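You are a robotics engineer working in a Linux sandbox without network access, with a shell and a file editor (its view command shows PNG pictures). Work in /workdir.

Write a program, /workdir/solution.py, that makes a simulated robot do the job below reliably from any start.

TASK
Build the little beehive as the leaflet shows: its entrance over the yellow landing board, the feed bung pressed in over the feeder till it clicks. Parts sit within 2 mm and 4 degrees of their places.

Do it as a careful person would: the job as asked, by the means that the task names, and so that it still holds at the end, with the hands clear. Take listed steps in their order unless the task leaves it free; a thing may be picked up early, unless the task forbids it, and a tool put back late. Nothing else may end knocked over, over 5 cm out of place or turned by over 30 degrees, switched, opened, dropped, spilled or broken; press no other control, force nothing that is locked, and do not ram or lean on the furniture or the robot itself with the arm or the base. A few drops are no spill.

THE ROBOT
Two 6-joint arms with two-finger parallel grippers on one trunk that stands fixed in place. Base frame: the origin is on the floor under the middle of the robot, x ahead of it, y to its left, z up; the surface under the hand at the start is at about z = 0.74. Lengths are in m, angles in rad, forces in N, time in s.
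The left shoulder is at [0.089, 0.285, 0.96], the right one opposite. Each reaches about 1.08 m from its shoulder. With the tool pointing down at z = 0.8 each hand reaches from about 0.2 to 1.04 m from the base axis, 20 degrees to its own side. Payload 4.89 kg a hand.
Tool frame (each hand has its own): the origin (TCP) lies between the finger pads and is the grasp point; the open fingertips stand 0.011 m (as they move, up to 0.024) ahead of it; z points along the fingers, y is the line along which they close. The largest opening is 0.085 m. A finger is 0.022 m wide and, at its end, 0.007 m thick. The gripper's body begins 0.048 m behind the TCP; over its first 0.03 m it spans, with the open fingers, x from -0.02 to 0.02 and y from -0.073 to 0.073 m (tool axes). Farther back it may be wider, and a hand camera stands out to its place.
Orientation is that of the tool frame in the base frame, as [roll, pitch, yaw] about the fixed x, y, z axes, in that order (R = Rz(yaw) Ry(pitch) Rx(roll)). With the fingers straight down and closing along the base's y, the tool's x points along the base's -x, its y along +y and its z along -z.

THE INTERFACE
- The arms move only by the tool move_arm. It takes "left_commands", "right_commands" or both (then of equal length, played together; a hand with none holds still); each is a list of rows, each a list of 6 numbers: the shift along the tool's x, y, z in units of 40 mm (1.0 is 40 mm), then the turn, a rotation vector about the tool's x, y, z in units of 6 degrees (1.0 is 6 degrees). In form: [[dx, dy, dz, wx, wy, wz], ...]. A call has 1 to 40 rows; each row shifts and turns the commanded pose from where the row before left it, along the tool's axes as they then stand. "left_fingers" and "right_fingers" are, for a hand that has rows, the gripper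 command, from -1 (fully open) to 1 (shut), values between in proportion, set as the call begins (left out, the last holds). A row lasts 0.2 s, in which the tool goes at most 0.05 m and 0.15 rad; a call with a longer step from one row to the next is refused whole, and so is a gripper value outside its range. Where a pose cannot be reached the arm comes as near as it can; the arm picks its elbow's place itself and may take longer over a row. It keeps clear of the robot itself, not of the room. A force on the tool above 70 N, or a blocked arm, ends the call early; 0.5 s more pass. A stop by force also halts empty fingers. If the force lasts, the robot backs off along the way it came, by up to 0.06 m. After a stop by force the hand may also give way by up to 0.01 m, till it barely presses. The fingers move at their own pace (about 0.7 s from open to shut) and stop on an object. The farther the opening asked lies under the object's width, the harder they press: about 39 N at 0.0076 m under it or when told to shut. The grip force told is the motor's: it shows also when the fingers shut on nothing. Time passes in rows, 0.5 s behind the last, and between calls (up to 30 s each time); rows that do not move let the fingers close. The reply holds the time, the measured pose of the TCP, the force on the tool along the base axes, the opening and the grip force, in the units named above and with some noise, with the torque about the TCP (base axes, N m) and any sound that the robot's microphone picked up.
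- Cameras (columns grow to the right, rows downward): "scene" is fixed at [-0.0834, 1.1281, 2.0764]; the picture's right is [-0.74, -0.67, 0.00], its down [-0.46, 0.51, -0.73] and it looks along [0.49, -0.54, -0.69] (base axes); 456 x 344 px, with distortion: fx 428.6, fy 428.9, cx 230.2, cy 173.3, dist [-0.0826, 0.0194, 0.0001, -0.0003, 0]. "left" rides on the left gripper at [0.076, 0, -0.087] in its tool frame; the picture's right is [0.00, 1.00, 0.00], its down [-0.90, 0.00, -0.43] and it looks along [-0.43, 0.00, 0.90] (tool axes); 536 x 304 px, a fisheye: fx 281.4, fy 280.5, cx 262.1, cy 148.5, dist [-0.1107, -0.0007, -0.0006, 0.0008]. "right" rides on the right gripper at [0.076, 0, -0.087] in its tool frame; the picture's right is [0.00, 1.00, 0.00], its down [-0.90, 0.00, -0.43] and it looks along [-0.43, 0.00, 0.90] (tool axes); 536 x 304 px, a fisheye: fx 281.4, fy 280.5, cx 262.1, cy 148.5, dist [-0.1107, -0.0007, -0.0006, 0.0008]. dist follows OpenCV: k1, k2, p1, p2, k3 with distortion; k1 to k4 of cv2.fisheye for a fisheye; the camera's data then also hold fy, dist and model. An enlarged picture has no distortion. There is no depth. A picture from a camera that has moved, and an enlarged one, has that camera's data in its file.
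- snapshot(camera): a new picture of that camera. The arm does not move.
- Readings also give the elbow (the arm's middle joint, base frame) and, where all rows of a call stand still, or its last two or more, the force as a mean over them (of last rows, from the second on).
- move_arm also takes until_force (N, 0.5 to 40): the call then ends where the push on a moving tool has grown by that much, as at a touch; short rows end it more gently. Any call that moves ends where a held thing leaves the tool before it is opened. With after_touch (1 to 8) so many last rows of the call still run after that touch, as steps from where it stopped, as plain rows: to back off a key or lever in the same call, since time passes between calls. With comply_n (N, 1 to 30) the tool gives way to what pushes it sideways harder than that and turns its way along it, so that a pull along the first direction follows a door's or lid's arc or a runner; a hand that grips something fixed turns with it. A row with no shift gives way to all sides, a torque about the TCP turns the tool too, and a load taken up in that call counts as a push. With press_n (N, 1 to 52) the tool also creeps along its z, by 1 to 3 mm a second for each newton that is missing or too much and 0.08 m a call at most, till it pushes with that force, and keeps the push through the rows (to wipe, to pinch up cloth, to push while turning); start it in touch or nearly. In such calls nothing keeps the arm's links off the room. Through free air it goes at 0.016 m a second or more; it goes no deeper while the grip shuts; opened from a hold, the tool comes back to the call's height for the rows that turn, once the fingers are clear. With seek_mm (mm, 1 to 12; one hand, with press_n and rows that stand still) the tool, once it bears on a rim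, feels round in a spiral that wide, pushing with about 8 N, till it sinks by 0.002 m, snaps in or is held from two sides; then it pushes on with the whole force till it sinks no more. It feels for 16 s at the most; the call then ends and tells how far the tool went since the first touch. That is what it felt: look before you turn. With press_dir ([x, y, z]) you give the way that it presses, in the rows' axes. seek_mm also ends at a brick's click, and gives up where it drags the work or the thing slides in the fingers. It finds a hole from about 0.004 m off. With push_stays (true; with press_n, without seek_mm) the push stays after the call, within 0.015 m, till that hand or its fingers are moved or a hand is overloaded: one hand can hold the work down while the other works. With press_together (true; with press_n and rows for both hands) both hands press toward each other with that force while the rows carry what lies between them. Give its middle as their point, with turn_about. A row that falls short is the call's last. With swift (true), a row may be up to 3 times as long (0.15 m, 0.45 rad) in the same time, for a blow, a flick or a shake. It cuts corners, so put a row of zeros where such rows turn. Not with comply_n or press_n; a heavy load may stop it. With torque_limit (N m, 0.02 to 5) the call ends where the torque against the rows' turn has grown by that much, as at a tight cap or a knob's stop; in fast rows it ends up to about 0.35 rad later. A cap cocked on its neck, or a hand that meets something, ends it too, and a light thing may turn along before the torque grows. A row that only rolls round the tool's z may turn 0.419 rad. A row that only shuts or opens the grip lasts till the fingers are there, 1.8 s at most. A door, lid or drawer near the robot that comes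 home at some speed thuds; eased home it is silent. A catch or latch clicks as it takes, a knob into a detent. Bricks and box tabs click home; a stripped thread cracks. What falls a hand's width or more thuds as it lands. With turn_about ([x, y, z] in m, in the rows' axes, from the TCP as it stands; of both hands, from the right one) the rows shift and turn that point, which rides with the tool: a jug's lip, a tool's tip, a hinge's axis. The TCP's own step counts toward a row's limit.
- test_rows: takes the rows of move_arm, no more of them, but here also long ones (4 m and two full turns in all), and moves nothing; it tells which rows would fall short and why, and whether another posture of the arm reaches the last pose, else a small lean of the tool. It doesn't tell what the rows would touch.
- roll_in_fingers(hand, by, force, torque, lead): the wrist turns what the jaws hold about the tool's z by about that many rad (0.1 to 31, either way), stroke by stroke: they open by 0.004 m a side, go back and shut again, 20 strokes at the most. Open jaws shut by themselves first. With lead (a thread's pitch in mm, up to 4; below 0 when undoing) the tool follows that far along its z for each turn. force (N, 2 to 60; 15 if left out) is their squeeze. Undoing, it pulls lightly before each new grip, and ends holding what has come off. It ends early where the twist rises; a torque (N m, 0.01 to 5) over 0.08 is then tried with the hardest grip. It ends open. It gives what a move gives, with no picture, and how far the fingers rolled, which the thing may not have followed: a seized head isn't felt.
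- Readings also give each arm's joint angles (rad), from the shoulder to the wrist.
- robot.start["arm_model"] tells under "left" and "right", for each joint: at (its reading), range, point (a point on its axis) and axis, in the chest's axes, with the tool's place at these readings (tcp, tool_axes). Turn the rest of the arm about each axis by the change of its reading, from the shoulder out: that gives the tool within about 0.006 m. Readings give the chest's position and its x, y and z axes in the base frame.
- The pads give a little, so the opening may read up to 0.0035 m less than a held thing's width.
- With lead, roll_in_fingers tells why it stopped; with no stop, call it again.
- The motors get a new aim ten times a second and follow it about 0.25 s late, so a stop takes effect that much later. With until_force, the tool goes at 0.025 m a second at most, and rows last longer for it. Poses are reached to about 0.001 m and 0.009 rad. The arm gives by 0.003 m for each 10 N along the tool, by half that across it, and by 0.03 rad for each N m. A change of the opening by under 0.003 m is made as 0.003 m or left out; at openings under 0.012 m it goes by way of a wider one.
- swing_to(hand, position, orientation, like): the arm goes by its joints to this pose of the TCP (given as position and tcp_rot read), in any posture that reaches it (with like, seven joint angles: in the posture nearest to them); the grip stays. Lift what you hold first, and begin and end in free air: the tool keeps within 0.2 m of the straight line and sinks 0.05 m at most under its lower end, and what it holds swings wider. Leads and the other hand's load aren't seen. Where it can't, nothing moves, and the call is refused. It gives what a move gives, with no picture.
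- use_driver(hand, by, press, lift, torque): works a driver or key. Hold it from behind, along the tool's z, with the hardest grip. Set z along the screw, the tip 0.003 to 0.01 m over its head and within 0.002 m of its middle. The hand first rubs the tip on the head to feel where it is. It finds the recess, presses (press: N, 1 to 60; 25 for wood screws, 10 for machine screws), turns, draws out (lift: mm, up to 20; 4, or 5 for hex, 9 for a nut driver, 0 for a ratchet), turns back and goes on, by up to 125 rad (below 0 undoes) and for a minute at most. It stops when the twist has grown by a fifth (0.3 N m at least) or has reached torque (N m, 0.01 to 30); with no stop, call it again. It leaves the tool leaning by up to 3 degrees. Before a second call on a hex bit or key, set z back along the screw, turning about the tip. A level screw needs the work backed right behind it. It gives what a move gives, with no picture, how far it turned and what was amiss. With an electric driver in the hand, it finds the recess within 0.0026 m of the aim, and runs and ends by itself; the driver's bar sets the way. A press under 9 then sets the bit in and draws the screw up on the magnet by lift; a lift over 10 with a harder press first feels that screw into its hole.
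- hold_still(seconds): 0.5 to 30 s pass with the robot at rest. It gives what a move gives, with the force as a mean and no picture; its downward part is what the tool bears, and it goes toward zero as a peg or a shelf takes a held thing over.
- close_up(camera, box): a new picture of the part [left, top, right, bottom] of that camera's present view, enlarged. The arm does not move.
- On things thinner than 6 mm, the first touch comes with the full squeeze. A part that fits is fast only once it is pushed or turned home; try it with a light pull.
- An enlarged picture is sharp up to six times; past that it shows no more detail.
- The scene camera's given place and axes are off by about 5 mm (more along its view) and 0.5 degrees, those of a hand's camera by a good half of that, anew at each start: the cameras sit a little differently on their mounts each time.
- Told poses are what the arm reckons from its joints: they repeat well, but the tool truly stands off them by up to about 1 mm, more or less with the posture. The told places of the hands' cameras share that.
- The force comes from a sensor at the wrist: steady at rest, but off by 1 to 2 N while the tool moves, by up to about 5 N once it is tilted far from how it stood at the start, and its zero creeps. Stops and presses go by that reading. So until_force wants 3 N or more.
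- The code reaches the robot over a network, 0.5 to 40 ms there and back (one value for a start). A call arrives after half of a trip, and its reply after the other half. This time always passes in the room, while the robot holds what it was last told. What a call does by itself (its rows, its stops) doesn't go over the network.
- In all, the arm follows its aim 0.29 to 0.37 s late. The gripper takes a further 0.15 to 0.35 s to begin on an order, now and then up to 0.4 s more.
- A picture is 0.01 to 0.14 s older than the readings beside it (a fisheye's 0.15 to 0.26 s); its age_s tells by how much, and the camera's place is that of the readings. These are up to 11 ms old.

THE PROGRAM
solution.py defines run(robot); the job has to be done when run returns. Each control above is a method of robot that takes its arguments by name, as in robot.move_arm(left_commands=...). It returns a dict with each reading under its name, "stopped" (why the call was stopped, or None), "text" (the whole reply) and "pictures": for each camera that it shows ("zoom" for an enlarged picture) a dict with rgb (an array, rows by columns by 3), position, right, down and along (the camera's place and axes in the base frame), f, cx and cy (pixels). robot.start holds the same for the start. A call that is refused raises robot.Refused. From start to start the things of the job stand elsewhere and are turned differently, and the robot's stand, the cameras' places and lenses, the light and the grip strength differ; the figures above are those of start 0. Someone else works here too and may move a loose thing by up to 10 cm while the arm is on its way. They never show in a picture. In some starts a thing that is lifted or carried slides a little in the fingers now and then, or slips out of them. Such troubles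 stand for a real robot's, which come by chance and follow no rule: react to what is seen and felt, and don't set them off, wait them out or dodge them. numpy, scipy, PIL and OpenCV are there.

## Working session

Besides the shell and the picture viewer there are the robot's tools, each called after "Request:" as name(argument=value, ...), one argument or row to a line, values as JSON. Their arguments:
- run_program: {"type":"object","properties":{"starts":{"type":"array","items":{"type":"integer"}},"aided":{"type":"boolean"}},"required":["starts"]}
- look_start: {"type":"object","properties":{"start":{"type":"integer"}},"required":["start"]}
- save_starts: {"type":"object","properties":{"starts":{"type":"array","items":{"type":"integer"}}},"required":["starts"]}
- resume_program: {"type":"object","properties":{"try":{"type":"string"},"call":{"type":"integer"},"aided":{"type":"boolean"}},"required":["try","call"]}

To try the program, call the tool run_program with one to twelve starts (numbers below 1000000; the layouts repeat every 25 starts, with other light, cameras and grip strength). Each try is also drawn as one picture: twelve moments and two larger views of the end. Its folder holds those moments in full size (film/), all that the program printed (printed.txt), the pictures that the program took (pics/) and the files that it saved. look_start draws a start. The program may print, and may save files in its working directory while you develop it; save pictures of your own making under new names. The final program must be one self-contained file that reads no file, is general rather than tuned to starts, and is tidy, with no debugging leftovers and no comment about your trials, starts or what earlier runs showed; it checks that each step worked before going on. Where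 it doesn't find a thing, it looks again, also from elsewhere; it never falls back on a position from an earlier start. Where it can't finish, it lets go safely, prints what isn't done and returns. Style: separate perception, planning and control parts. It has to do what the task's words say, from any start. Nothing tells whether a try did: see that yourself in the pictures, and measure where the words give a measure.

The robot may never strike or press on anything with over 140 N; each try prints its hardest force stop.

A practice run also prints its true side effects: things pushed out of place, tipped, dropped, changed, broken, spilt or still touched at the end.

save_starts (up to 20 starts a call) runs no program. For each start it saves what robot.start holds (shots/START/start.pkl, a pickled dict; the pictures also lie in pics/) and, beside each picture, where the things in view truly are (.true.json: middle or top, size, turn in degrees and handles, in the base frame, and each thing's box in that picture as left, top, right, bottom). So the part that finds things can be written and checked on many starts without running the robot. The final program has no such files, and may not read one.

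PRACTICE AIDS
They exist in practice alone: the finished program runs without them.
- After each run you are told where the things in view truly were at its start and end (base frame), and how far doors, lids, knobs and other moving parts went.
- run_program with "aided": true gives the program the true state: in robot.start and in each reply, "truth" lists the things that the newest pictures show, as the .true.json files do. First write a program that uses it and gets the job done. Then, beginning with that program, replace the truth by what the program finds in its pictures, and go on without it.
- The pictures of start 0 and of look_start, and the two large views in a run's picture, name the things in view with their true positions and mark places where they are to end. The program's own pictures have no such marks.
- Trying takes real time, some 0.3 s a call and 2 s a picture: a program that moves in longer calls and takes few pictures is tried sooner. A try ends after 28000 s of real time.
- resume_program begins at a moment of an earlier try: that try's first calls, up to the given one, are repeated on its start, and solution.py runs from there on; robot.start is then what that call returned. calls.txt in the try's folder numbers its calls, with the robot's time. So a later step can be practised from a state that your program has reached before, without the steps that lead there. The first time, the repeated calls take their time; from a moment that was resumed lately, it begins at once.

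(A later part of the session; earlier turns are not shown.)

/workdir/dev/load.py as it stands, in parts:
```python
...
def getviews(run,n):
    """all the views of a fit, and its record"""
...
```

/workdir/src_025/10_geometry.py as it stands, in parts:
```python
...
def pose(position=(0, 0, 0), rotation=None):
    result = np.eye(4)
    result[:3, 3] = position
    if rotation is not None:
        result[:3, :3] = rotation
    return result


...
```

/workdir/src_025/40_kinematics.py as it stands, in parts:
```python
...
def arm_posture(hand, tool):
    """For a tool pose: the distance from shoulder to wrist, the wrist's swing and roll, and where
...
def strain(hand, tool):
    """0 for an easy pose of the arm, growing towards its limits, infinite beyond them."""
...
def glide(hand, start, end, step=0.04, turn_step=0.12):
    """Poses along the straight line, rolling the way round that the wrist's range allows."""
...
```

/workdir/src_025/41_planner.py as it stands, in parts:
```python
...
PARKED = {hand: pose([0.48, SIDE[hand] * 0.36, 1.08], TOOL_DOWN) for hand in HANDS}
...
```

View /tmp/a.png

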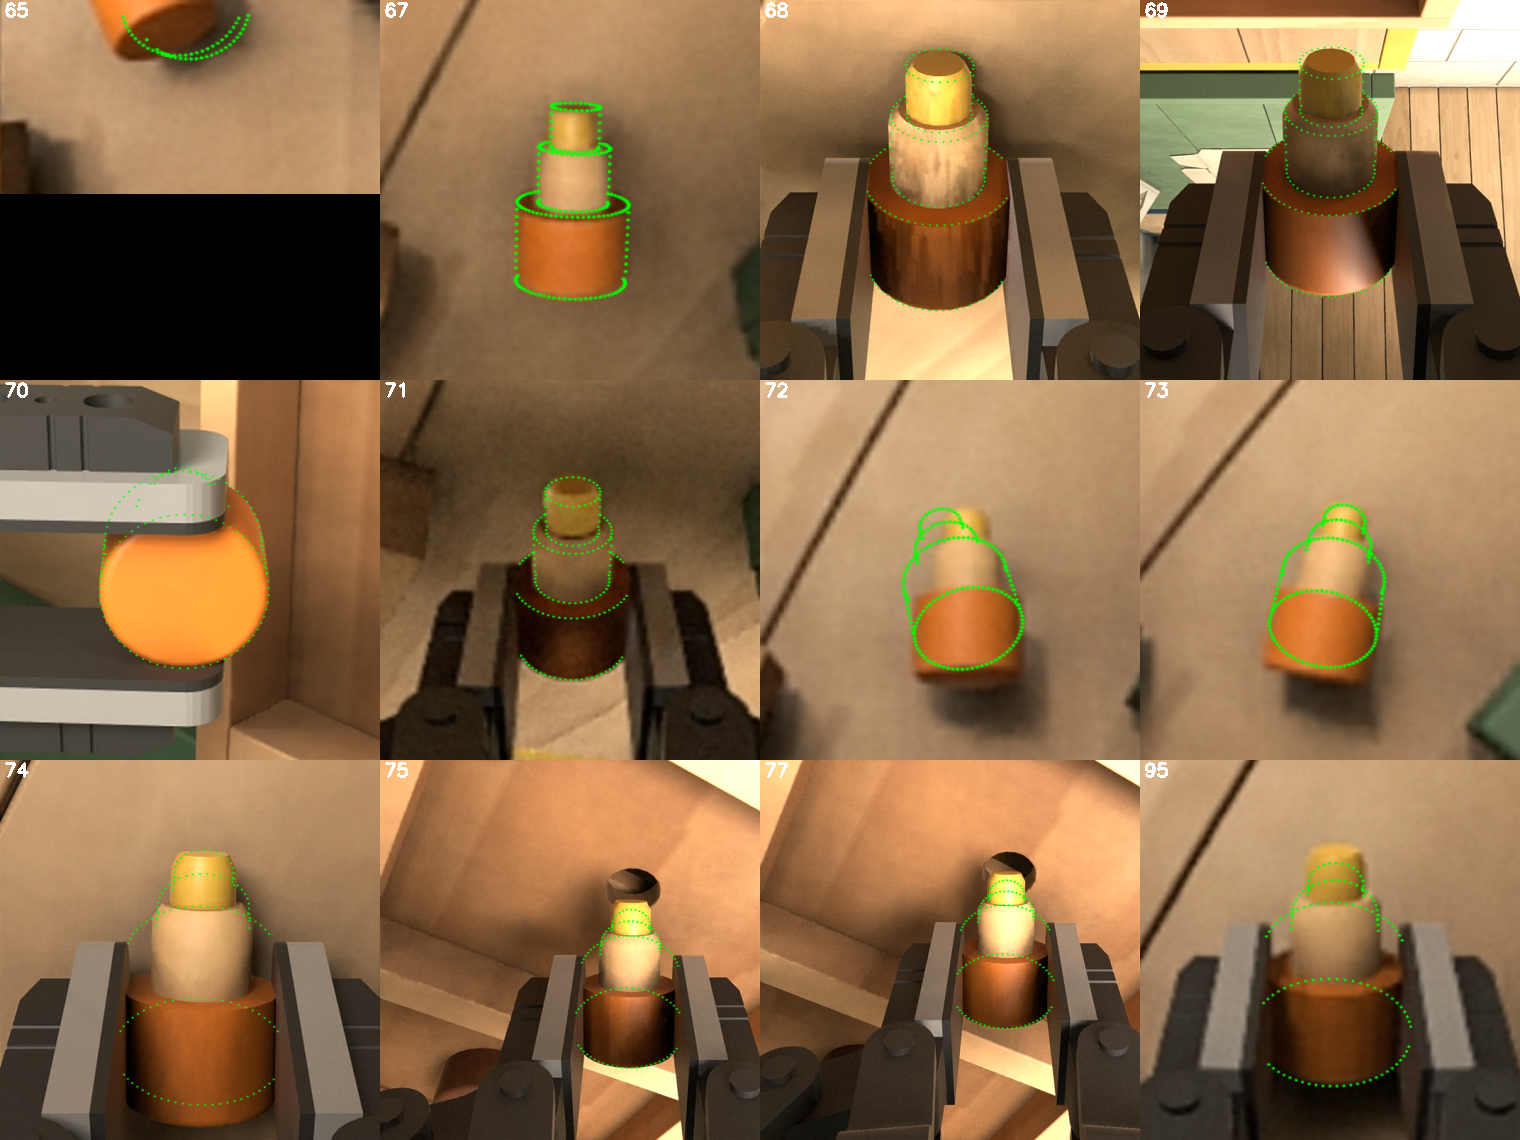

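```bash
cd /workdir; tail -22 runs/025_start59/moves.txt | cut -c1-130; tail -3 runs/025_start59/calls.txt | cut -c1-400; ls runs/025_start59 | grep -v '^f0' ; cat src/40_kinematics.py | sed -n 1,75p; cat dev/debug.py
```

```text
956.1 right 1 {} [0.6865, 0.0227, 0.9171] F [-0.8, -0.5, -0.5] [0.11, -0.14, -0.01] w 0.0216 43.2  
958.5 right 1 {} [0.6842, 0.0261, 0.914] F [-0.8, -0.2, 0.1] [0.05, -0.14, 0.01] w 0.0216 42.8  
959.3 right 1 {} [0.6836, 0.0249, 0.9119] F [-0.9, -0.3, 0.2] [0.07, -0.14, 0.01] w 0.0216 43.0  
960.1 right 1 {} [0.6838, 0.026, 0.9101] F [-0.8, -0.5, 0.0] [0.08, -0.14, 0.01] w 0.0216 42.3  
962.0 right 6 {'until_force': 3.0} [0.6839, 0.0254, 0.9037] F [-0.8, -0.3, 0.0] [0.06, -0.13, 0.0] w 0.0216 42.9  
963.0 right 9 {'until_force': 5.0} [0.684, 0.0255, 0.9025] F [-1.1, -0.1, 1.6] [0.03, -0.13, 0.02] w 0.0216 42.6 stopped in row 3 
964.4 right 8 {'until_force': 11.0} [0.684, 0.0256, 0.9025] F [-0.4, 0.1, 1.5] [0.03, -0.08, 0.0] w 0.0216 43.0 stopped in row 4 (
965.4 right 2 {} [0.684, 0.0256, 0.9121] F [-0.4, -0.4, -0.5] [0.07, -0.09, -0.01] w 0.0216 42.7  
971.4 right 24 {} [0.7797, -0.3342, 0.772] F [1.1, -0.2, 1.1] [-0.03, 0.08, 0.09] w 0.0216 42.8  
973.5 right 1 {} [0.7794, -0.3336, 0.769] F [1.2, -0.1, 4.2] [-0.14, 0.0, 0.1] w 0.0216 42.6  
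974.5 right 10 {'until_force': 3.0} [0.7793, -0.3337, 0.769] F [0.4, -0.2, 3.0] [-0.05, -0.01, 0.06] w 0.0216 42.8 stopped in row 
976.0 right 2 {'right_fingers': 0.2094117647058823} [0.7793, -0.3337, 0.769] F [0.4, 0.2, 1.5] [-0.09, -0.01, 0.07] w 0.0332 0.1  
977.2 right 3 {} [0.7899, -0.3518, 0.7905] F [1.2, -0.5, 0.5] [0.04, 0.14, 0.07] w 0.0332 0.0  
978.2 right 2 {} [0.8069, -0.3812, 0.8269] F [0.6, -0.2, 0.7] [0.01, 0.05, 0.02] w 0.0332 0.0  
982.5 right 9 {'until_force': 6} [0.7775, -0.383, 0.857] F [1.6, -0.2, 0.7] [0.01, 0.17, 0.14] w 0.0332 0.1  
986.8 right 9 {'until_force': 6} [0.7472, -0.3848, 0.8862] F [1.4, -0.6, 1.2] [0.01, 0.11, 0.09] w 0.0332 0.1  
991.0 right 9 {'until_force': 6} [0.7175, -0.3861, 0.9161] F [1.4, -0.3, 0.7] [0.04, 0.13, 0.09] w 0.0332 0.0  
995.0 right 9 {'until_force': 6} [0.688, -0.3876, 0.946] F [1.7, -0.4, 1.0] [0.01, 0.16, 0.12] w 0.0332 0.0  
999.0 right 9 {'until_force': 6} [0.6578, -0.3895, 0.9758] F [0.9, -0.5, 1.1] [0.01, 0.07, 0.05] w 0.0332 0.0  
1003.0 right 9 {'until_force': 6} [0.6283, -0.3907, 1.0052] F [1.2, -0.6, 1.5] [-0.01, 0.07, 0.06] w 0.0332 0.0  
1006.9 right 9 {'until_force': 6} [0.5986, -0.3923, 1.0354] F [1.2, -0.4, 0.4] [0.07, 0.14, 0.08] w 0.0332 0.0  
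1011.1 right 9 {'until_force': 6} [0.569, -0.3943, 1.0649] F [1.1, -0.5, 0.7] [0.05, 0.11, 0.06] w 0.0332 0.1  
572 1003.0 s move_arm
573 1006.9 s move_arm
574 1011.1 s move_arm
calls.txt
film
film.png
log.txt
moves.txt
pics
printed.txt
solution.py
survey1.pkl
# ======================================================================================
# Planning: reach, clearance, grips and paths
# ======================================================================================

SIDE = {"left": 1, "right": -1}
ARM_SPAN = 0.817
WRIST_ROLL_RANGE = 3.0


def other_hand(hand):
    return HANDS[1 - HANDS.index(hand)]


def arm_base(hand):
    return np.array([0.06, SIDE[hand] * 0.42, 0.96])


def arm_posture(hand, tool):
    """For a tool pose: the distance from shoulder to wrist, the wrist's swing and roll, and where
    the wrist's housings are."""
    side, along = SIDE[hand], tool[:3, 2]
    base = arm_base(hand)
    centre = tool[:3, 3] - 0.242 * along - base
    heading = np.arctan2(centre[1], centre[0]) + side * np.arcsin(min(1, 0.134 / np.hypot(*centre[:2])))
    ahead, across = np.array([np.cos(heading), np.sin(heading), 0]), np.array([-np.sin(heading), np.cos(heading), 0])
    link = unit(np.cross(along, across))
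    wrist = centre - 0.1 * link
    swing = np.arccos(np.clip(-side * along @ across, -1, 1))
    roll = -side * np.arctan2(np.cross(-link, tool[:3, 0]) @ along, -link @ tool[:3, 0])
    housings = base + np.array([wrist, wrist + side * 0.13 * across])
    return np.hypot(wrist @ ahead, wrist[2]), swing, roll, housings


def strain(hand, tool):
    """0 for an easy pose of the arm, growing towards its limits, infinite beyond them."""
    span, swing, roll, housings = arm_posture(hand, tool)
    if (span > ARM_SPAN - 0.003 or span < 0.25 or abs(swing - np.pi / 2) > 1.1 or abs(roll) > WRIST_ROLL_RANGE
            or housings[:, 2].min() < TABLE_Z + 0.1):
        return np.inf
    return (max(0, span - 0.76) / 0.04) ** 2 + (max(0, abs(roll) - 2.4) / 0.5) ** 2 + (swing - np.pi / 2) ** 2


def glide(hand, start, end, step=0.04, turn_step=0.12):
    """Poses along the straight line, rolling the way round that the wrist's range allows."""
    twist = 0.0
    rolls = np.unwrap([arm_posture(hand, blend(start, end, s))[2] for s in np.linspace(0, 1, 9)])
    if abs(rolls[-1]) > np.pi and abs(rolls[-1] - rolls[0]) > 0.3:
        twist = SIDE[hand] * np.sign(rolls[-1]) * 2 * np.pi
    probe = [blend(start, end, s) @ pose(rotation=rot_z(s * twist)) for s in np.linspace(0, 1, 13)]
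    turn = 12 * max(turn_between(a, b) for a, b in zip(probe, probe[1:]))
    count = max(1, int(np.ceil(max(distance(start, end) / step, turn / turn_step))))
    return [blend(start, end, s) @ pose(rotation=rot_z(s * twist)) for s in np.arange(1, count + 1) / count]


def reach_to(hand, points):
    """The level distance from the arm's base to each point."""
    return np.linalg.norm((points - arm_base(hand))[..., :2], axis=-1)


def inward(hand, point):
    """The level direction from the point to the arm's base."""
    return unit((arm_base(hand) - point) * [1, 1, 0])


def looking_at(target, length, heading, tilt):
    """The tool pose at which the hand's camera looks at the target from that far, tilted from straight down."""
    axes = rot_z(heading) @ rot_y(-tilt) @ TOOL_DOWN @ rot_z(90 * DEG)
    return pose(np.asarray(target) - length * axes[:, 2], axes) @ inverse(CAMERA_IN_TOOL)


def backed(tool, length):
    """The tool pose drawn back along the fingers."""
    return tool @ pose([0, 0, -length])



# ---- debugging (dev builds only)
import os, pickle, time
_D={'n':0,'t0':time.time(),'robot':None,'truth':[],'seen':{}}
def dbg(*a):
    if _D['robot'] is None: return print(*a,flush=True)
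    with open('log.txt','a') as f: print(*a,file=f)
class _Proxy:
    def __init__(s,r): s._r=r; s.start=r.start; s.Refused=r.Refused
    def __getattr__(s,n):
        def call(**k):
            o=getattr(s._r,n)(**k)
            if o.get('truth') and n in ('snapshot','close_up'):
                t=o['truth']; _D['truth']=t['things'] if isinstance(t,dict) and 'things' in t else t
            if o.get('heard'): dbg('  SOUND',repr(o['heard']),o.get('clock'))
            return o
        return call
def dbg_start(robot):
    _D['robot']=robot; return _Proxy(robot)
def _overlay(view,items):
    im=np.ascontiguousarray(np.clip(view.rgb*(110/view.rgb.mean()),0,255).astype(np.uint8))
    k=2 if im.shape[0]<400 else 1
    im=cv2.resize(im,None,fx=k,fy=k,interpolation=cv2.INTER_CUBIC)
    for shape,place in items:
        p,_=shape.outline(apply(inverse(place),view.eye)); p=apply(place,p); p=p[view.sees(p,skip=shape)]
        for q in (view.project(p)+0.5)*k-0.5: cv2.circle(im,(int(q[0]*16),int(q[1]*16)),12,(0,255,0),-1,cv2.LINE_AA,4)
    return im
_NAMES={'floor':'hive floor','body':'hive body','feeder':'fondant feeder','roof':'hive roof','rack':'frame rack'}
def _true_error(thing,place,R):
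    try:
        ts=[t for t in _D['truth'] if t['name']==_NAMES.get(thing.kind.name,thing.kind.name)]
        if not ts: return ''
        c=apply(place,thing.shape.centre); t=min(ts,key=lambda t:np.linalg.norm(t['centre']-c))
        return f" | err{(R.T@(c-t['centre'])/MM).round(1)} yaw {wrap(yaw_of(place)-t['yaw']*DEG,2*np.pi/thing.kind.turns)/DEG:.1f} tilt {t.get('tilt')}"
    except Exception as e: return repr(e)
def dbg_fit(tag,thing,place,views,quality,tool=None,hold=None):
    if _D['robot'] is None: return
    _D['n']+=1; R=np.eye(3) if tool is None else tool[:3,:3]; c=thing.shape.centre
    d=R.T@(apply(place,c)-apply(thing.pose,c))/MM; r=R.T@rot_vector(place[:3,:3]@thing.pose[:3,:3].T)/DEG
    dbg(f"  #{_D['n']} {tag} {thing.kind.name} q{quality:.2f} d{d.round(1)} r{r.round(1)}"+_true_error(thing,place,R))
    cv2.imwrite(f"f{_D['n']:03d}.jpg",_overlay(views[0],[(thing.shape,place)])[:,:,::-1])
    v=views[0]
    pickle.dump(dict(told=v.told,focal=v.focal,middle=v.middle,model=v.model,dist=v.dist,jpg=cv2.imencode('.png',v.rgb)[1],hand=v.hand,tool=v.tool,opening=v.opening,mount=v.source.mount,tone=v.source.table_tone,truth=_D['truth'],
        tag=tag,hold=hold and dict(bias=hold.bias,width=hold.grip.width,in_hand=hold.in_hand),more=[dict(told=w.told,focal=w.focal,middle=w.middle,model=w.model,dist=w.dist,jpg=cv2.imencode('.png',w.rgb)[1],hand=w.hand,tool=w.tool,opening=w.opening) for w in views[1:]],
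        kind=thing.kind.name,before=thing.pose,after=place,hidden=[(s.boxes,s.low,s.high,p) for s,p in v.hidden if s is not thing.shape]),open(f"f{_D['n']:03d}.pkl",'wb'))
def dbg_call(arms,chunk,options):
    s=arms.state
    with open('moves.txt','a') as f:
        for h in chunk: print(s['clock'],h,len(chunk[h])-1,options,s[h+'_position'],'F',s[h+'_force'],s[h+'_ft_torque'],'w',s[h+'_opening'],s[h+'_grasp_force'],(s['stopped'] or '')[:110],s.get('heard') or '',file=f)
def dbg_scene(b):
    dbg('cams',*[np.r_[c.mount[:3,3]/MM,rot_vector(c.mount[:3,:3])/DEG].round(1) for c in b.arms.cameras.values()],len(b.scene.things),f"wall {b.scene.wall_y:.2f} real {time.time()-_D['t0']:.0f}")
_survey=Skills.survey
def _saving_survey(self):
    vs=_survey(self); _D['s']=_D.get('s',0)+1
    pickle.dump(dict(views=[{k:getattr(v,k) for k in 'focal middle model dist rgb hand tool opening'.split()} for v in vs],
        cams={h:(c.mount,c.table_tone) for h,c in self.arms.cameras.items()},things=[(t.kind.name,t.pose,t.built,t.lost) for t in self.scene.things],table=self.scene.table,site=self.planner.site),open(f"survey{_D['s']}.pkl",'wb'))
    return vs
Skills.survey=_saving_survey
```

```bash
cd /workdir/dev; export OMP_NUM_THREADS=1; cat > r1.py <<'E'
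from load import *
vs,kind,before,after,d=getviews('025_start59',95)
T=vs[0].tool
for p in ([0.7793,-0.3337,0.769],[0.8069,-0.3812,0.8269],[0.688,-0.3876,0.946],[0.569,-0.3943,1.0649]):
    t=pose(p,T[:3,:3]); print(p,np.round(arm_posture('right',t)[:3],2),strain('right',t))
    print('   ',[np.round(arm_posture('right',q)[1:3],2).tolist() for q in glide('right',t,PARKED['right'],0.1,0.4)])
E
python3 r1.py; sed -n '/^def blend/,/^def /p' ../src/10_geometry.py
```

```text
[0.7793, -0.3337, 0.769] [0.71 1.04 0.7 ] 0.28544989030614926
    [[1.17, 0.54], [1.3, 0.38], [1.41, 0.21], [1.5, 0.02], [1.57, -0.18]]
[0.8069, -0.3812, 0.8269] [0.74 1.06 0.65] 0.2582481342344169
    [[1.19, 0.5], [1.31, 0.34], [1.42, 0.18], [1.5, 0.01], [1.57, -0.18]]
[0.688, -0.3876, 0.946] [0.66 1.09 0.6 ] 0.2265063038221075
    [[1.24, 0.42], [1.38, 0.23], [1.49, 0.04], [1.57, -0.18]]
[0.569, -0.3943, 1.0649] [0.61 1.14 0.53] 0.184081837578025
    [[1.27, 0.37], [1.39, 0.2], [1.49, 0.02], [1.57, -0.18]]
def blend(a, b, share):
    turn = rot_vector(a[:3, :3].T @ b[:3, :3])
    return pose(a[:3, 3] + share * (b[:3, 3] - a[:3, 3]), a[:3, :3] @ rot(share * turn))


def box_corners(low, high):
```

```bash
cd /workdir/dev; cat pl2.py; sed -n 1,135p ../src/10_geometry.py | grep -A1 "^def \|^[A-Z].* = " | grep -v "^--" | cut -c1-130; sed -n '/^def gap/,$p' ../src/20_shape.py
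```

```text
from pl import *
# planning for fallen things, offline
for s in map(int,sys.argv[1:]):
    sc=scene_of(s); P=Planner(sc); fl=sc.of(HIVE_FLOOR)[0]
    P.site=P.choose_site()
    for th in P.in_the_way(): sc.things.remove(th)
    fl.pose=P.site; fl.built=True; out=[]
    rng=np.random.default_rng(s)
    for st in STEPS:
        c=[t for t in sc.of(st.kind) if t.loose]
        if not c: continue
        th=c[0]; goals=st.goals(sc.of(st.host)[0].pose); p0=th.pose
        cases=[]
        if st.kind in (FEED_BUNG,CELL_PLUG):
            for k in range(3):
                while True:
                    p=flat_pose(*(p0[:2,3]+rng.normal(size=2)*0.03),rng.uniform(0,6.28))@st.kind.tumbles[0]
                    if sc.is_free(th.shape,p,0): break
                cases.append(('lie',p))
        if st.kind in (WAX_FRAME,DIVISION_BOARD) and st.seat[0]>0:
            for sg in (1,-1):
                if st.kind is WAX_FRAME:
                    q=sc.fallen(th.shape,shifted(nudged(p0,np.r_[0,0,0,p0[:3,1]*sg*np.pi/2]),0.1*UP+sg*0.01*p0[:3,0])); cases.append((f'flat{height_over_table(th.shape,q)/MM:.0f}',q))
                q=p0
                for a in range(1,50):
                    q2=nudged(shifted(p0,15*MM*UP+sg*8*MM*p0[:3,0]),np.r_[0,0,0,p0[:3,1]*sg*a*DEG])
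                    if not all(gap(th.shape,q2,o.shape,o.pose)>0 for o in sc.known if o is not th and o.kind is not FRAME_RACK): cases.append((f'lean{a}',q)); break
                    q=q2
        for tag,p in cases:
            th.pose=p; t0=time.time(); m=P.transfer(th,goals,st); r='direct '+desc(m,th) if m else None
            if not m:
                h=P.hand_over(th,goals,st)
                if h: r='over '+desc(h[0],th)+f' w{h[0].grip.width/MM:.0f}'
            if not r:
                a=P.set_aside(th,lambda:P.transfer(th,goals,st)); r='stage '+desc(a,th) if a else f'FAIL({len(P.pickups(th))})'
            out.append(f'{st.kind.name[:4]} {tag} {r} look{len(P.lookouts(th)[1])} {time.time()-t0:.0f}s')
        th.pose=p0
        if st.kind is WAX_FRAME:
            m=P.transfer(th,goals,st); out.append('frame '+(desc(m,th)+f' z{m.grip.tool[2,3]/MM:.0f}' if m else 'none'))
        th.pose=goals[0]; th.built=True
    print(s,*out,sep=' | ',flush=True)
MM = 0.001
DEG = np.pi / 180
X, Y, Z = (1, 0, 0), (0, 1, 0), (0, 0, 1)
UP = np.array(Z, float)
TOOL_DOWN = np.diag([-1.0, 1.0, -1.0])
TABLE_Z = 0.74
HANDS = ("left", "right")

def first(pair):
    return pair[0]
def unit(v):
    return np.asarray(v, float) / np.linalg.norm(v)
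def wrap(angle, period=2 * np.pi):
    return (angle + period / 2) % period - period / 2
def rot(vector):
    return cv2.Rodrigues(np.asarray(vector, float))[0]
def rot_x(angle):
    return rot([angle, 0, 0])
def rot_y(angle):
    return rot([0, angle, 0])
def rot_z(angle):
    return rot([0, 0, angle])
def rot_vector(matrix):
    return Rotation.from_matrix(matrix).as_rotvec()
def pose(position=(0, 0, 0), rotation=None):
    result = np.eye(4)
def flat_pose(x, y, yaw, z=TABLE_Z):
    return pose([x, y, z], rot_z(yaw))
def inverse(t):
    return np.linalg.inv(t)
def apply(t, points):
    return np.asarray(points, float) @ t[:3, :3].T + t[:3, 3]
def shifted(t, shift):
    """The pose moved along the base axes."""
def nudged(t, change, pivot=None):
    """The pose shifted by change[:3] and turned by change[3:] about the pivot, in outer axes."""
def yaw_of(t):
    return np.arctan2(t[1, 0], t[0, 0])
def tilt_of(t):
    return np.arccos(np.clip(t[2, 2], -1, 1))
def leans(t):
    """Whether the pose is neither upright nor upside down."""
def turn_between(a, b):
    return np.linalg.norm(rot_vector(a[:3, :3].T @ b[:3, :3]))
def distance(a, b):
    return np.linalg.norm(a[:3, 3] - b[:3, 3])
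def blend(a, b, share):
    turn = rot_vector(a[:3, :3].T @ b[:3, :3])
def box_corners(low, high):
    return np.array(list(itertools.product(*zip(low, high))))
def rays_hit_boxes(starts, ends, low, high):
    """Which of the segments from starts to ends pass through any of the boxes."""
def gap(a, place_a, b, place_b, enough=0.05):
    """About how far two shapes are apart, below 0 where they overlap. Only exact up to `enough`."""
    relative = inverse(place_a) @ place_b
    corners = apply(relative, b.corners)
    apart = np.maximum(corners.min(0) - a.high, a.low - corners.max(0)).max(1)
    near = apart < enough
    if not near.any():
        return apart.min()
    turn = relative[:3, :3]
    axes = np.vstack([np.eye(3), turn.T, np.cross(np.eye(3)[:, None], turn.T).reshape(9, 3)])
    lengths = np.linalg.norm(axes, axis=1)
    axes = (axes[lengths > 1e-3] / lengths[lengths > 1e-3, None]).T
    middle_a, middle_b = (a.low + a.high)[near] / 2 @ axes, apply(relative, (b.low + b.high) / 2) @ axes
    half_a, half_b = (a.high - a.low)[near] / 2 @ np.abs(axes), (b.high - b.low) / 2 @ np.abs(turn.T @ axes)
    return (np.abs(middle_a[:, None] - middle_b) - half_a[:, None] - half_b).max(2).min()


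def height_over_table(shape, place):
    """How far the shape's lowest point is over the table."""
    upward = place[2, :3]
    return np.minimum(shape.low * upward, shape.high * upward).sum(1).min() + place[2, 3] - TABLE_Z


def joined(parts):
    """One shape from the boxes of several; parts lists each shape with its offset in mm."""
    return Shape([(b[0] + x, b[1] + x, b[2] + y, b[3] + y, b[4] + z, b[5] + z, b[6])
                  for shape, (x, y, z) in parts for b in shape.boxes])


def mirrored(boxes, axis):
    """The boxes together with their mirror images along the axis."""
    images = [b[:2 * axis] + (-b[2 * axis + 1], -b[2 * axis]) + b[2 * axis + 2:] for b in boxes]
    return list(boxes) + images
```

```bash
cd /workdir; ls; wc -l src/*.py; cat build.sh; ls dev; ls -d runs/* | tail -30
```

```text
build.sh
dev
pics
runs
shots
solution.py
src
src_014
src_017
src_018
src_020
src_022
src_023
src_024
src_025
start0
   135 src/10_geometry.py
   150 src/20_shape.py
    68 src/21_parts.py
   159 src/22_catalogue.py
   331 src/30_vision.py
   154 src/31_search.py
   324 src/32_scene.py
    85 src/33_hold.py
    75 src/40_kinematics.py
   282 src/41_planner.py
    58 src/42_router.py
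   112 src/50_arms.py
   318 src/51_skills.py
   185 src/60_job.py
  2436 total
#!/bin/bash
cd /workdir
if [ "$1" = final ]; then cat src/*.py | grep -v '#DEBUG' > solution.py; else cat src/*.py dev/debug.py > solution.py; fi
python3 -c "import ast;ast.parse(open('/workdir/solution.py').read())"
__pycache__
base.py
c33.py
c34.py
c35.py
cal2.py
cal3.py
calib0.py
debug.py
dims.py
dims2.py
drops.py
e1.py
e10.py
e11.py
e12.py
e13.py
e14.py
e2.py
e3.py
e4.py
e5.py
e6.py
e9.py
ed.py
exp_head.py
ff.py
ff2.py
fing.py
fing2.py
fing3.py
hh.py
hh2.py
hh3.py
load.py
mkdrop.sh
mont.py
pl.py
pl2.py
q1.py
q2.py
q3.py
q4.py
r1.py
refit.py
rv.py
slides.py
st.py
st2.py
tb.py
tidy1.py
up.py
v.py
v1.py
v2.py
v3.py
z.py
runs/019_start35
runs/020_start36
runs/021_start37
runs/021_start38
runs/021_start39
runs/021_start41
runs/022_start40
runs/022_start42
runs/022_start43
runs/022_start44
runs/022_start45
runs/022_start46
runs/023_start47
runs/023_start48
runs/023_start49
runs/023_start70
runs/023_start71
runs/024_start50
runs/024_start51
runs/024_start52
runs/024_start57
runs/024_start58
runs/024_start68
runs/025_start53
runs/025_start54
runs/025_start55
runs/025_start56
runs/025_start59
runs/025_start60
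runs/025_start76
```

```bash
cd /workdir; cat src/41_planner.py src/42_router.py
```

```text
WRIST_HOUSING = Shape([(-55, 55, -55, 55, -55, 55, "hand")])
HIVE_SPACE = Shape([(-97, 97, -67, 67, 0, 160, "wood"), (-91.5, -7.5, -105, -67, 0, 100, "wood")])
# Where the hands work on the hive. The first point is the entrance slide's, which is held upright and high.
WORK_POINTS = np.array([(-49.5, -90, 0), (-62, 0, 0), (65, 0, 0), (0, 61, 0), (0, -61, 0)]) * MM
PARKED = {hand: pose([0.48, SIDE[hand] * 0.36, 1.08], TOOL_DOWN) for hand in HANDS}
LET_GO = 4 * MM
LIFT_OFF = 25 * MM


@dataclasses.dataclass
class Move:
    """Taking a thing with a hand and a grip, and letting go of it `drop` above the goal."""
    hand: str
    grip: Grip
    goal: np.ndarray
    cost: float = 0.0
    drop: float = 0.0


class Planner:
    """Chooses grips and places that the arms reach and at which they touch nothing else in the scene."""

    def __init__(self, scene):
        self.scene = scene
        self.site = None
        self.immovable = []
        self.failures = collections.Counter()

    def clearance(self, shape, place, without=None, enough=0.05):
        """How far the shape is from all things but one. Below 0 also where it comes near the wall."""
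        if apply(place, shape.corners)[:, 1].min() < self.scene.wall_y:
            return -1.0
        return min(gap(other.shape, other.pose, shape, place, enough)
                   for other in self.scene.known if other is not without)

    def hand_clearance(self, hand, tool, opening, without=None):
        """How far the hand and its wrist are from everything. Below 0 also near the other hand's parking place."""
        shape = hand_shape(opening)
        if gap(hand_shape(WIDEST), PARKED[other_hand(hand)], shape, tool) < 0.035:
            return -1.0
        housings = [self.clearance(WRIST_HOUSING, pose(point)) for point in arm_posture(hand, tool)[3]]
        return min(self.clearance(shape, tool, without), *housings)

    def access(self, hand, thing, place, grip, opening, rise=LIFT_OFF):
        """The cost of holding the thing at the place: of reaching it, and of moving straight up from there."""
        tool = place @ grip.tool
        cost = max(strain(hand, tool), strain(hand, shifted(tool, rise * UP)), strain(hand, backed(tool, 0.08)))
        shut, opened = hand_shape(grip.width), hand_shape(opening)
        if (cost == np.inf or min(height_over_table(shape, tool) for shape in (shut, opened)) < 1.5 * MM
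                or gap(thing.shape, place, opened, tool) < 0 or gap(thing.shape, place, shut, tool) < -MM):
            return np.inf
        least = np.inf
        checks = [(backed(tool, d), opening) for d in (0, 0.015, 0.035, 0.07)]
        for check, width in checks + [(tool, grip.width), (shifted(tool, rise * UP), grip.width)]:
            least = min(least, self.hand_clearance(hand, check, width, thing))
            if least < 0.8 * MM:
                return np.inf
        return cost + 2 * max(0, 1 - least / (8 * MM))

    def price(self, thing, hand, grip):
        """The cost of the grip itself, which rises once it has failed more than once."""
        return grip.cost + 1.5 * max(0, self.failures[thing, hand, grip] - 1)

    def pickups(self, thing, balanced=True):
        """The hands and grips that can take the thing where it is, with their costs."""
        rise = LIFT_OFF if balanced else 0
        options = []
        for hand, grip in itertools.product(HANDS, thing.kind.grips):
            if grip.balanced or not balanced:
                cost = self.price(thing, hand, grip) + self.access(hand, thing, thing.pose, grip, grip.opening, rise)
                options.append((cost, hand, grip))
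        return sorted((option for option in options if option[0] < np.inf), key=first)

    def put_down(self, hand, thing, grip, goals, step=None):
        """The best way to put the thing, held in the grip, at one of the goals; None if there is none."""
        depth, most = (step.depth * MM + 0.01, step.drop * MM) if step else (LIFT_OFF, 0)
        for drop in np.arange(0, most + 1e-6, MM):
            costs = [self.access(hand, thing, shifted(goal, drop * UP), grip, grip.width + LET_GO, depth - drop)
                     + 0.2 * turn_between(thing.pose, goal) for goal in goals]
            if min(costs) < np.inf:
                return Move(hand, grip, goals[int(np.argmin(costs))], min(costs) + 100 * drop, drop)
        return None

    def transfer(self, thing, goals, step=None, pickups=None):
        """The best way for one hand to bring the thing to one of the goals; None if there is none."""
        best = None
        for cost, hand, grip in self.pickups(thing) if pickups is None else pickups:
            if best and cost >= best.cost:
                break
            move = self.put_down(hand, thing, grip, goals, step)
            if move and (not best or cost + move.cost < best.cost):
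                best = dataclasses.replace(move, cost=cost + move.cost)
        return best

    def viewpoint(self, hand, thing, tool, opening):
        """A pose behind the tool pose from which the hand's camera has the thing in view."""
        far = backed(tool, 0.08 + 0.4 * thing.shape.radius)
        fine = strain(hand, far) < np.inf and self.hand_clearance(hand, far, opening) > 10 * MM
        return far if fine else backed(tool, 0.08)

    def side_view(self, hand, thing, viewpoint, opening):
        """A pose beside the viewpoint from which little of the thing is hidden; None if there is none."""
        points, options = apply(thing.pose, thing.shape.edges[0][::5]), []
        for aside, back in itertools.product((0.09, -0.09), (0.0, 0.04)):
            tool = viewpoint @ pose([0, aside, -back])
            if strain(hand, tool) < np.inf and self.hand_clearance(hand, tool, opening) > 20 * MM:
                eye = (tool @ CAMERA_IN_TOOL)[:3, 3]
                hidden = [other.shape.hides(*(apply(inverse(other.pose), p) for p in (points, eye)))
                          for other in self.scene.known if other is not thing]
                options.append((np.any(hidden, axis=0).mean() + back + 0.05 * strain(hand, tool), tool))
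        return min(options, key=first)[1] if options else None

    def lookouts(self, thing, place):
        """A hand, and three poses from which it looks from different sides at where the thing is thought to be."""
        target, options = apply(place, thing.shape.centre), [(np.inf, None, [])]
        length = 0.19 + thing.shape.radius + 0.02 * (thing.misses % 3)
        for hand in HANDS:
            tools = [looking_at(target, length, (heading + 15 * thing.misses) * DEG, tilt * DEG)
                     for heading in range(0, 360, 45) for tilt in (12, 24, 36)]
            stations = [(strain(hand, tool), (tool @ CAMERA_IN_TOOL)[:3, 3], tool) for tool in tools
                        if strain(hand, tool) < np.inf and self.hand_clearance(hand, tool, WIDEST) > 0.03]
            for three in itertools.combinations(stations, 3):
                spread = min(np.linalg.norm(a[1] - b[1]) for a, b in itertools.combinations(three, 2))
                total = sum(cost - 25 * eye[2] for cost, eye, _ in three) - 30 * spread
                options.append((total, hand, [tool for _, _, tool in three]))
        return min(options, key=first)[1:]

    def press_pose(self, hand, point):
        """The easiest pose in which shut fingers touch the point from above; None if there is none."""
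        options = []
        for tilt, yaw in itertools.product((0, 15 * DEG), np.arange(0, 360, 30) * DEG):
            tool = pose(point, rot(tilt * np.cross(inward(hand, point), -UP)) @ rot_z(yaw) @ TOOL_DOWN)
            tool = backed(tool, fingertip_ahead(0))
            tool[2, 3] += point[2] - TABLE_Z - height_over_table(hand_shape(0), tool)
            effort = max(strain(hand, shifted(tool, rise * UP)) for rise in (0, 0.04))
            options.append((effort + 10 * tilt + 0.1 * abs(wrap(yaw)), tool))
        cost, tool = min(options, key=first)
        return tool if cost < np.inf else None

    def choose_site(self):
        """Where to build: a place that both arms reach easily and from which little has to be cleared."""
        floor = self.scene.of(HIVE_FLOOR)[0]
        places = [flat_pose(x, y, yaw * DEG) for x in np.arange(0.68, 0.87, 0.02)
                  for y in np.arange(-0.14, 0.17, 0.02) for yaw in range(0, 360, 15)]
        options = []
        for place in [floor.pose] + places:
            reach = np.max([reach_to(hand, apply(place, WORK_POINTS)) for hand in HANDS], axis=0)
            if reach.max() < 0.9 and (place is floor.pose or self.scene.on_table(FLOOR, place, 5 * MM)):
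                cost = (max(0, reach.max() - 0.83) / 0.05) ** 2 + (max(0, reach[0] - 0.85) / 0.025) ** 2
                cost += -2 if place is floor.pose else 0.3 * turn_between(place, floor.pose)
                options.append((cost + self._crowding(place, floor), place))
        pickups, best = self.pickups(floor), (np.inf, None)
        for cost, place in sorted(options, key=first)[:60]:
            if cost < best[0] and place is not floor.pose:
                cost += min([c + strain(hand, place @ grip.tool) for c, hand, grip in pickups], default=np.inf) / 2
            best = min(best, (cost, place), key=first)
        return best[1]

    def _crowding(self, site, floor):
        cost = 0.0
        for other in self.scene.known:
            apart = gap(other.shape, other.pose, HIVE_SPACE, site) if other is not floor else 1.0
            if apart >= self.room_needed(other):
                cost += 0.7 * max(0, 1 - apart / 0.05)
            elif not other.loose or other.kind in (WAX_FRAME, DIVISION_BOARD) or other in self.immovable:
                return np.inf
            else:
                cost += 3 if other.kind in (MESH_SCREEN, FONDANT_FEEDER) else 6
        return cost

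    @staticmethod
    def room_needed(thing):
        """How far the thing has to be from the hive, for the hive to be built and the thing to be taken."""
        return 35 * MM if thing.shape.radius < 0.05 else 14 * MM

    def in_the_way(self):
        return [thing for thing in self.scene.known if thing.loose and thing.kind is not HIVE_FLOOR
                and gap(thing.shape, thing.pose, HIVE_SPACE, self.site) < self.room_needed(thing) - 3 * MM]

    def spots(self, thing, rotation):
        """Free places on the table for the thing, lying turned like this, the handiest first."""
        options, level = [], lying(thing.shape, rotation)
        for x, y in itertools.product(np.arange(0.62, 0.96, 0.025), np.arange(-0.6, 0.61, 0.025)):
            for yaw in np.arange(0, 2 * np.pi / thing.kind.turns - 1e-6, np.pi / 4):
                place = flat_pose(x, y, yaw) @ level
                stretch = max(0, min(reach_to(hand, place[:3, 3]) for hand in HANDS) - 0.8) / 0.05
                options.append((2 * distance(place, thing.pose) + stretch ** 2 + 0.1 * abs(wrap(yaw)), place))
        for room in (40 * MM, 20 * MM):
            for _, place in sorted(options, key=first):
                if (self.scene.on_table(thing.shape, place, 10 * MM)
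                        and self.clearance(thing.shape, place, thing, room) > room
                        and (self.site is None or gap(thing.shape, place, HIVE_SPACE, self.site) > room + 15 * MM)):
                    yield place

    def set_aside(self, thing, then=None):
        """A move that puts the thing on a free spot at which `then` holds; None if there is none."""
        pickups = self.pickups(thing)
        rest = max(thing.kind.rests + thing.kind.tumbles[-1:], key=lambda rest: rest[2, :3] @ thing.pose[2, :3])
        for spot in itertools.islice(self.spots(thing, rest[:3, :3]), 150 if pickups else 0):
            move = self.transfer(thing, [spot], pickups=pickups)
            if move and self._holds_at(thing, spot, then or (lambda: self.pickups(thing))):
                return move
        return None

    def way_down(self, hand, thing, grip, origin):
        """A move that puts a held thing back where it came from, or else on a free spot; None if there is none."""
        is_free = height_over_table(thing.shape, origin) < 2 * MM < self.clearance(thing.shape, origin, thing)
        spots = [itertools.islice(self.spots(thing, rest[:3, :3]), 60)
                 for rest in thing.kind.rests + thing.kind.tumbles[::-1]]
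        moves = (self.put_down(hand, thing, grip, [spot]) for spot in itertools.chain([origin] * int(is_free), *spots))
        return next(filter(None, moves), None)

    @staticmethod
    def _holds_at(thing, place, condition):
        origin, thing.pose = thing.pose, place
        try:
            return bool(condition())
        finally:
            thing.pose = origin

    def drag(self, thing):
        """A straight pull over the table that brings a far thing to where it can be lifted; None if there is none."""
        best = None
        pickups = self.pickups(thing, balanced=False)
        for side, heading in itertools.product(HANDS, np.arange(-60, 61, 15) * DEG):
            way = rot_z(heading) @ inward(side, thing.pose[:3, 3])
            least = min(8 * MM, self.clearance(thing.shape, thing.pose, thing) - MM)
            for length in np.arange(0.02, 0.21, 0.02):
                goal = shifted(thing.pose, length * way)
                if self.clearance(thing.shape, goal, thing) < least:
                    break
                lifting = self._lifting_cost(thing, goal) + 8 * length
                for cost, hand, grip in pickups[:4]:
                    if cost / 2 + lifting < (best.cost if best else np.inf):
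                        if self.access(hand, thing, goal, grip, grip.opening, 0) < np.inf:
                            best = Move(hand, grip, goal, cost / 2 + lifting)
        return best

    def _lifting_cost(self, thing, place):
        return min(grip.cost + strain(hand, shifted(place @ grip.tool, 0.05 * UP))
                   for hand in HANDS for grip in thing.kind.grips if grip.balanced)

    def hand_over(self, thing, goals, step):
        """Two moves that meet in the air: one hand takes the thing, the other takes it over and puts it
        at a goal. None if there are none."""
        takings = self.pickups(thing)
        placings = [self.put_down(hand, thing, grip, goals, step)
                    for hand in HANDS for grip in thing.kind.grips if grip.balanced]
        pairs = [(cost + second.cost + self.price(thing, second.hand, second.grip), hand, grip, second)
                 for cost, hand, grip in takings for second in placings if second and second.hand != hand]
        best = (np.inf, None)
        for cost, hand, grip, second in sorted(pairs, key=first):
            if cost >= best[0]:
                break
            if gap(hand_shape(grip.opening), grip.tool, hand_shape(second.grip.opening), second.grip.tool) > 5 * MM:
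                effort, place = self.meeting_place(hand, grip, second.grip, thing)
                if cost + effort < best[0]:
                    best = (cost + effort, (Move(hand, grip, place, cost + effort), second))
        return best[1]

    def meeting_place(self, giver, given, taken, thing):
        """The easiest pose of the thing at which both hands hold it, and its cost."""
        a, b = given.tool[:3, 2], taken.tool[:3, 2]
        if abs(a @ b) > 0.8:
            return np.inf, None
        down, across = unit(a + b), unit(a - b)
        own = np.c_[np.cross(across, down), across, down]
        toward = np.array([0, -SIDE[giver], 0])
        facing = np.c_[np.cross(toward, -UP), toward, -UP] @ own.T
        options = []
        for height, yaw, pitch in itertools.product((0.2, 0.28), (0, -20, 20), (0, -20)):
            rotation = rot_z(yaw * DEG) @ rot_y(pitch * DEG) @ facing
            place = pose(np.array([0.66, 0, TABLE_Z + height]) - rotation @ thing.shape.centre, rotation)
            cost = height + 0.005 * (abs(yaw) + abs(pitch))
            for hand, grip in ((giver, given), (other_hand(giver), taken)):
                for tool in (place @ grip.tool, backed(place @ grip.tool, 0.08)):
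                    is_clear = self.hand_clearance(hand, tool, grip.opening, thing) > 0.02
                    cost += strain(hand, tool) / 4 if is_clear else np.inf
            options.append((cost, place))
        return min(options, key=first)


class Router:
    """Finds clear paths for a hand with this opening. `load` is the thing it holds, at the pose `in_hand`."""

    def __init__(self, planner, hand, opening, load=None, in_hand=None):
        self.planner, self.hand, self.opening, self.load, self.in_hand = planner, hand, opening, load, in_hand

    def route(self, start, end):
        """Waypoints of a low, clear path from start to end; None if there is none."""
        over_start, over_end = list(self._above(start)), list(self._above(end))
        for margin in (15 * MM, 6 * MM) if self.load else (40 * MM, 15 * MM, 6 * MM):
            way = self._join(over_start, over_end, margin)
            if way:
                return way + [end]
        way = self._join(over_start, self._beside(end), 6 * MM) or self._join(self._beside(start), over_end, 6 * MM)
        return way and way + [end]

    def _room(self, tool):
        least = self.planner.hand_clearance(self.hand, tool, self.opening, self.load)
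        if self.load:
            shape, place = self.load.shape, tool @ self.in_hand
            least = min(least, self.planner.clearance(shape, place, self.load), height_over_table(shape, place))
        return least

    def _is_clear(self, start, end, margin):
        return all(strain(self.hand, tool) < np.inf and self._room(tool) >= margin
                   for tool in [start] + glide(self.hand, start, end, 0.02, 0.1))

    def _above(self, tool):
        """Heights and poses over the tool pose, drawn in towards the shoulder where the reach needs it."""
        least = min(2 * MM, self._room(tool))
        for rise in (0, 0.02, 0.045, 0.075, 0.11, 0.15, 0.2):
            for pull in (0, 0.02, 0.04, 0.07, 0.1):
                top = shifted(tool, rise * UP + pull * inward(self.hand, tool[:3, 3]))
                rooms = map(self._room, glide(self.hand, tool, top, 0.015))
                if strain(self.hand, top) < np.inf and (pull == 0 or min(rooms) >= least):
                    yield rise, top
                    break

    def _beside(self, tool):
        """Distances and poses level with the tool pose, with a clear way to it."""
        for heading, length in itertools.product(np.arange(-105, 106, 15) * DEG, (0.08, 0.16)):
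            aside = shifted(tool, length * rot_z(heading) @ inward(self.hand, tool[:3, 3]))
            if self._is_clear(tool, aside, 4 * MM):
                yield length, aside

    def _join(self, starts, ends, margin):
        """The clear way between the cheapest of the starts and of the ends that have one."""
        starts, ends = ([(cost, tool) for cost, tool in choices if self._is_clear(tool, tool, margin)]
                        for choices in (starts, ends))
        pairs = sorted(((cost_a + cost_b, a, b) for cost_a, a in starts for cost_b, b in ends), key=first)
        for _, a, b in pairs[:60]:
            middle = blend(a, b, 0.5)
            for way in ([a, b], [a, shifted(middle, 0.08 * inward(self.hand, middle[:3, 3])), b]):
                if all(self._is_clear(p, q, margin) for p, q in zip(way, way[1:])):
                    return way
        return None
```

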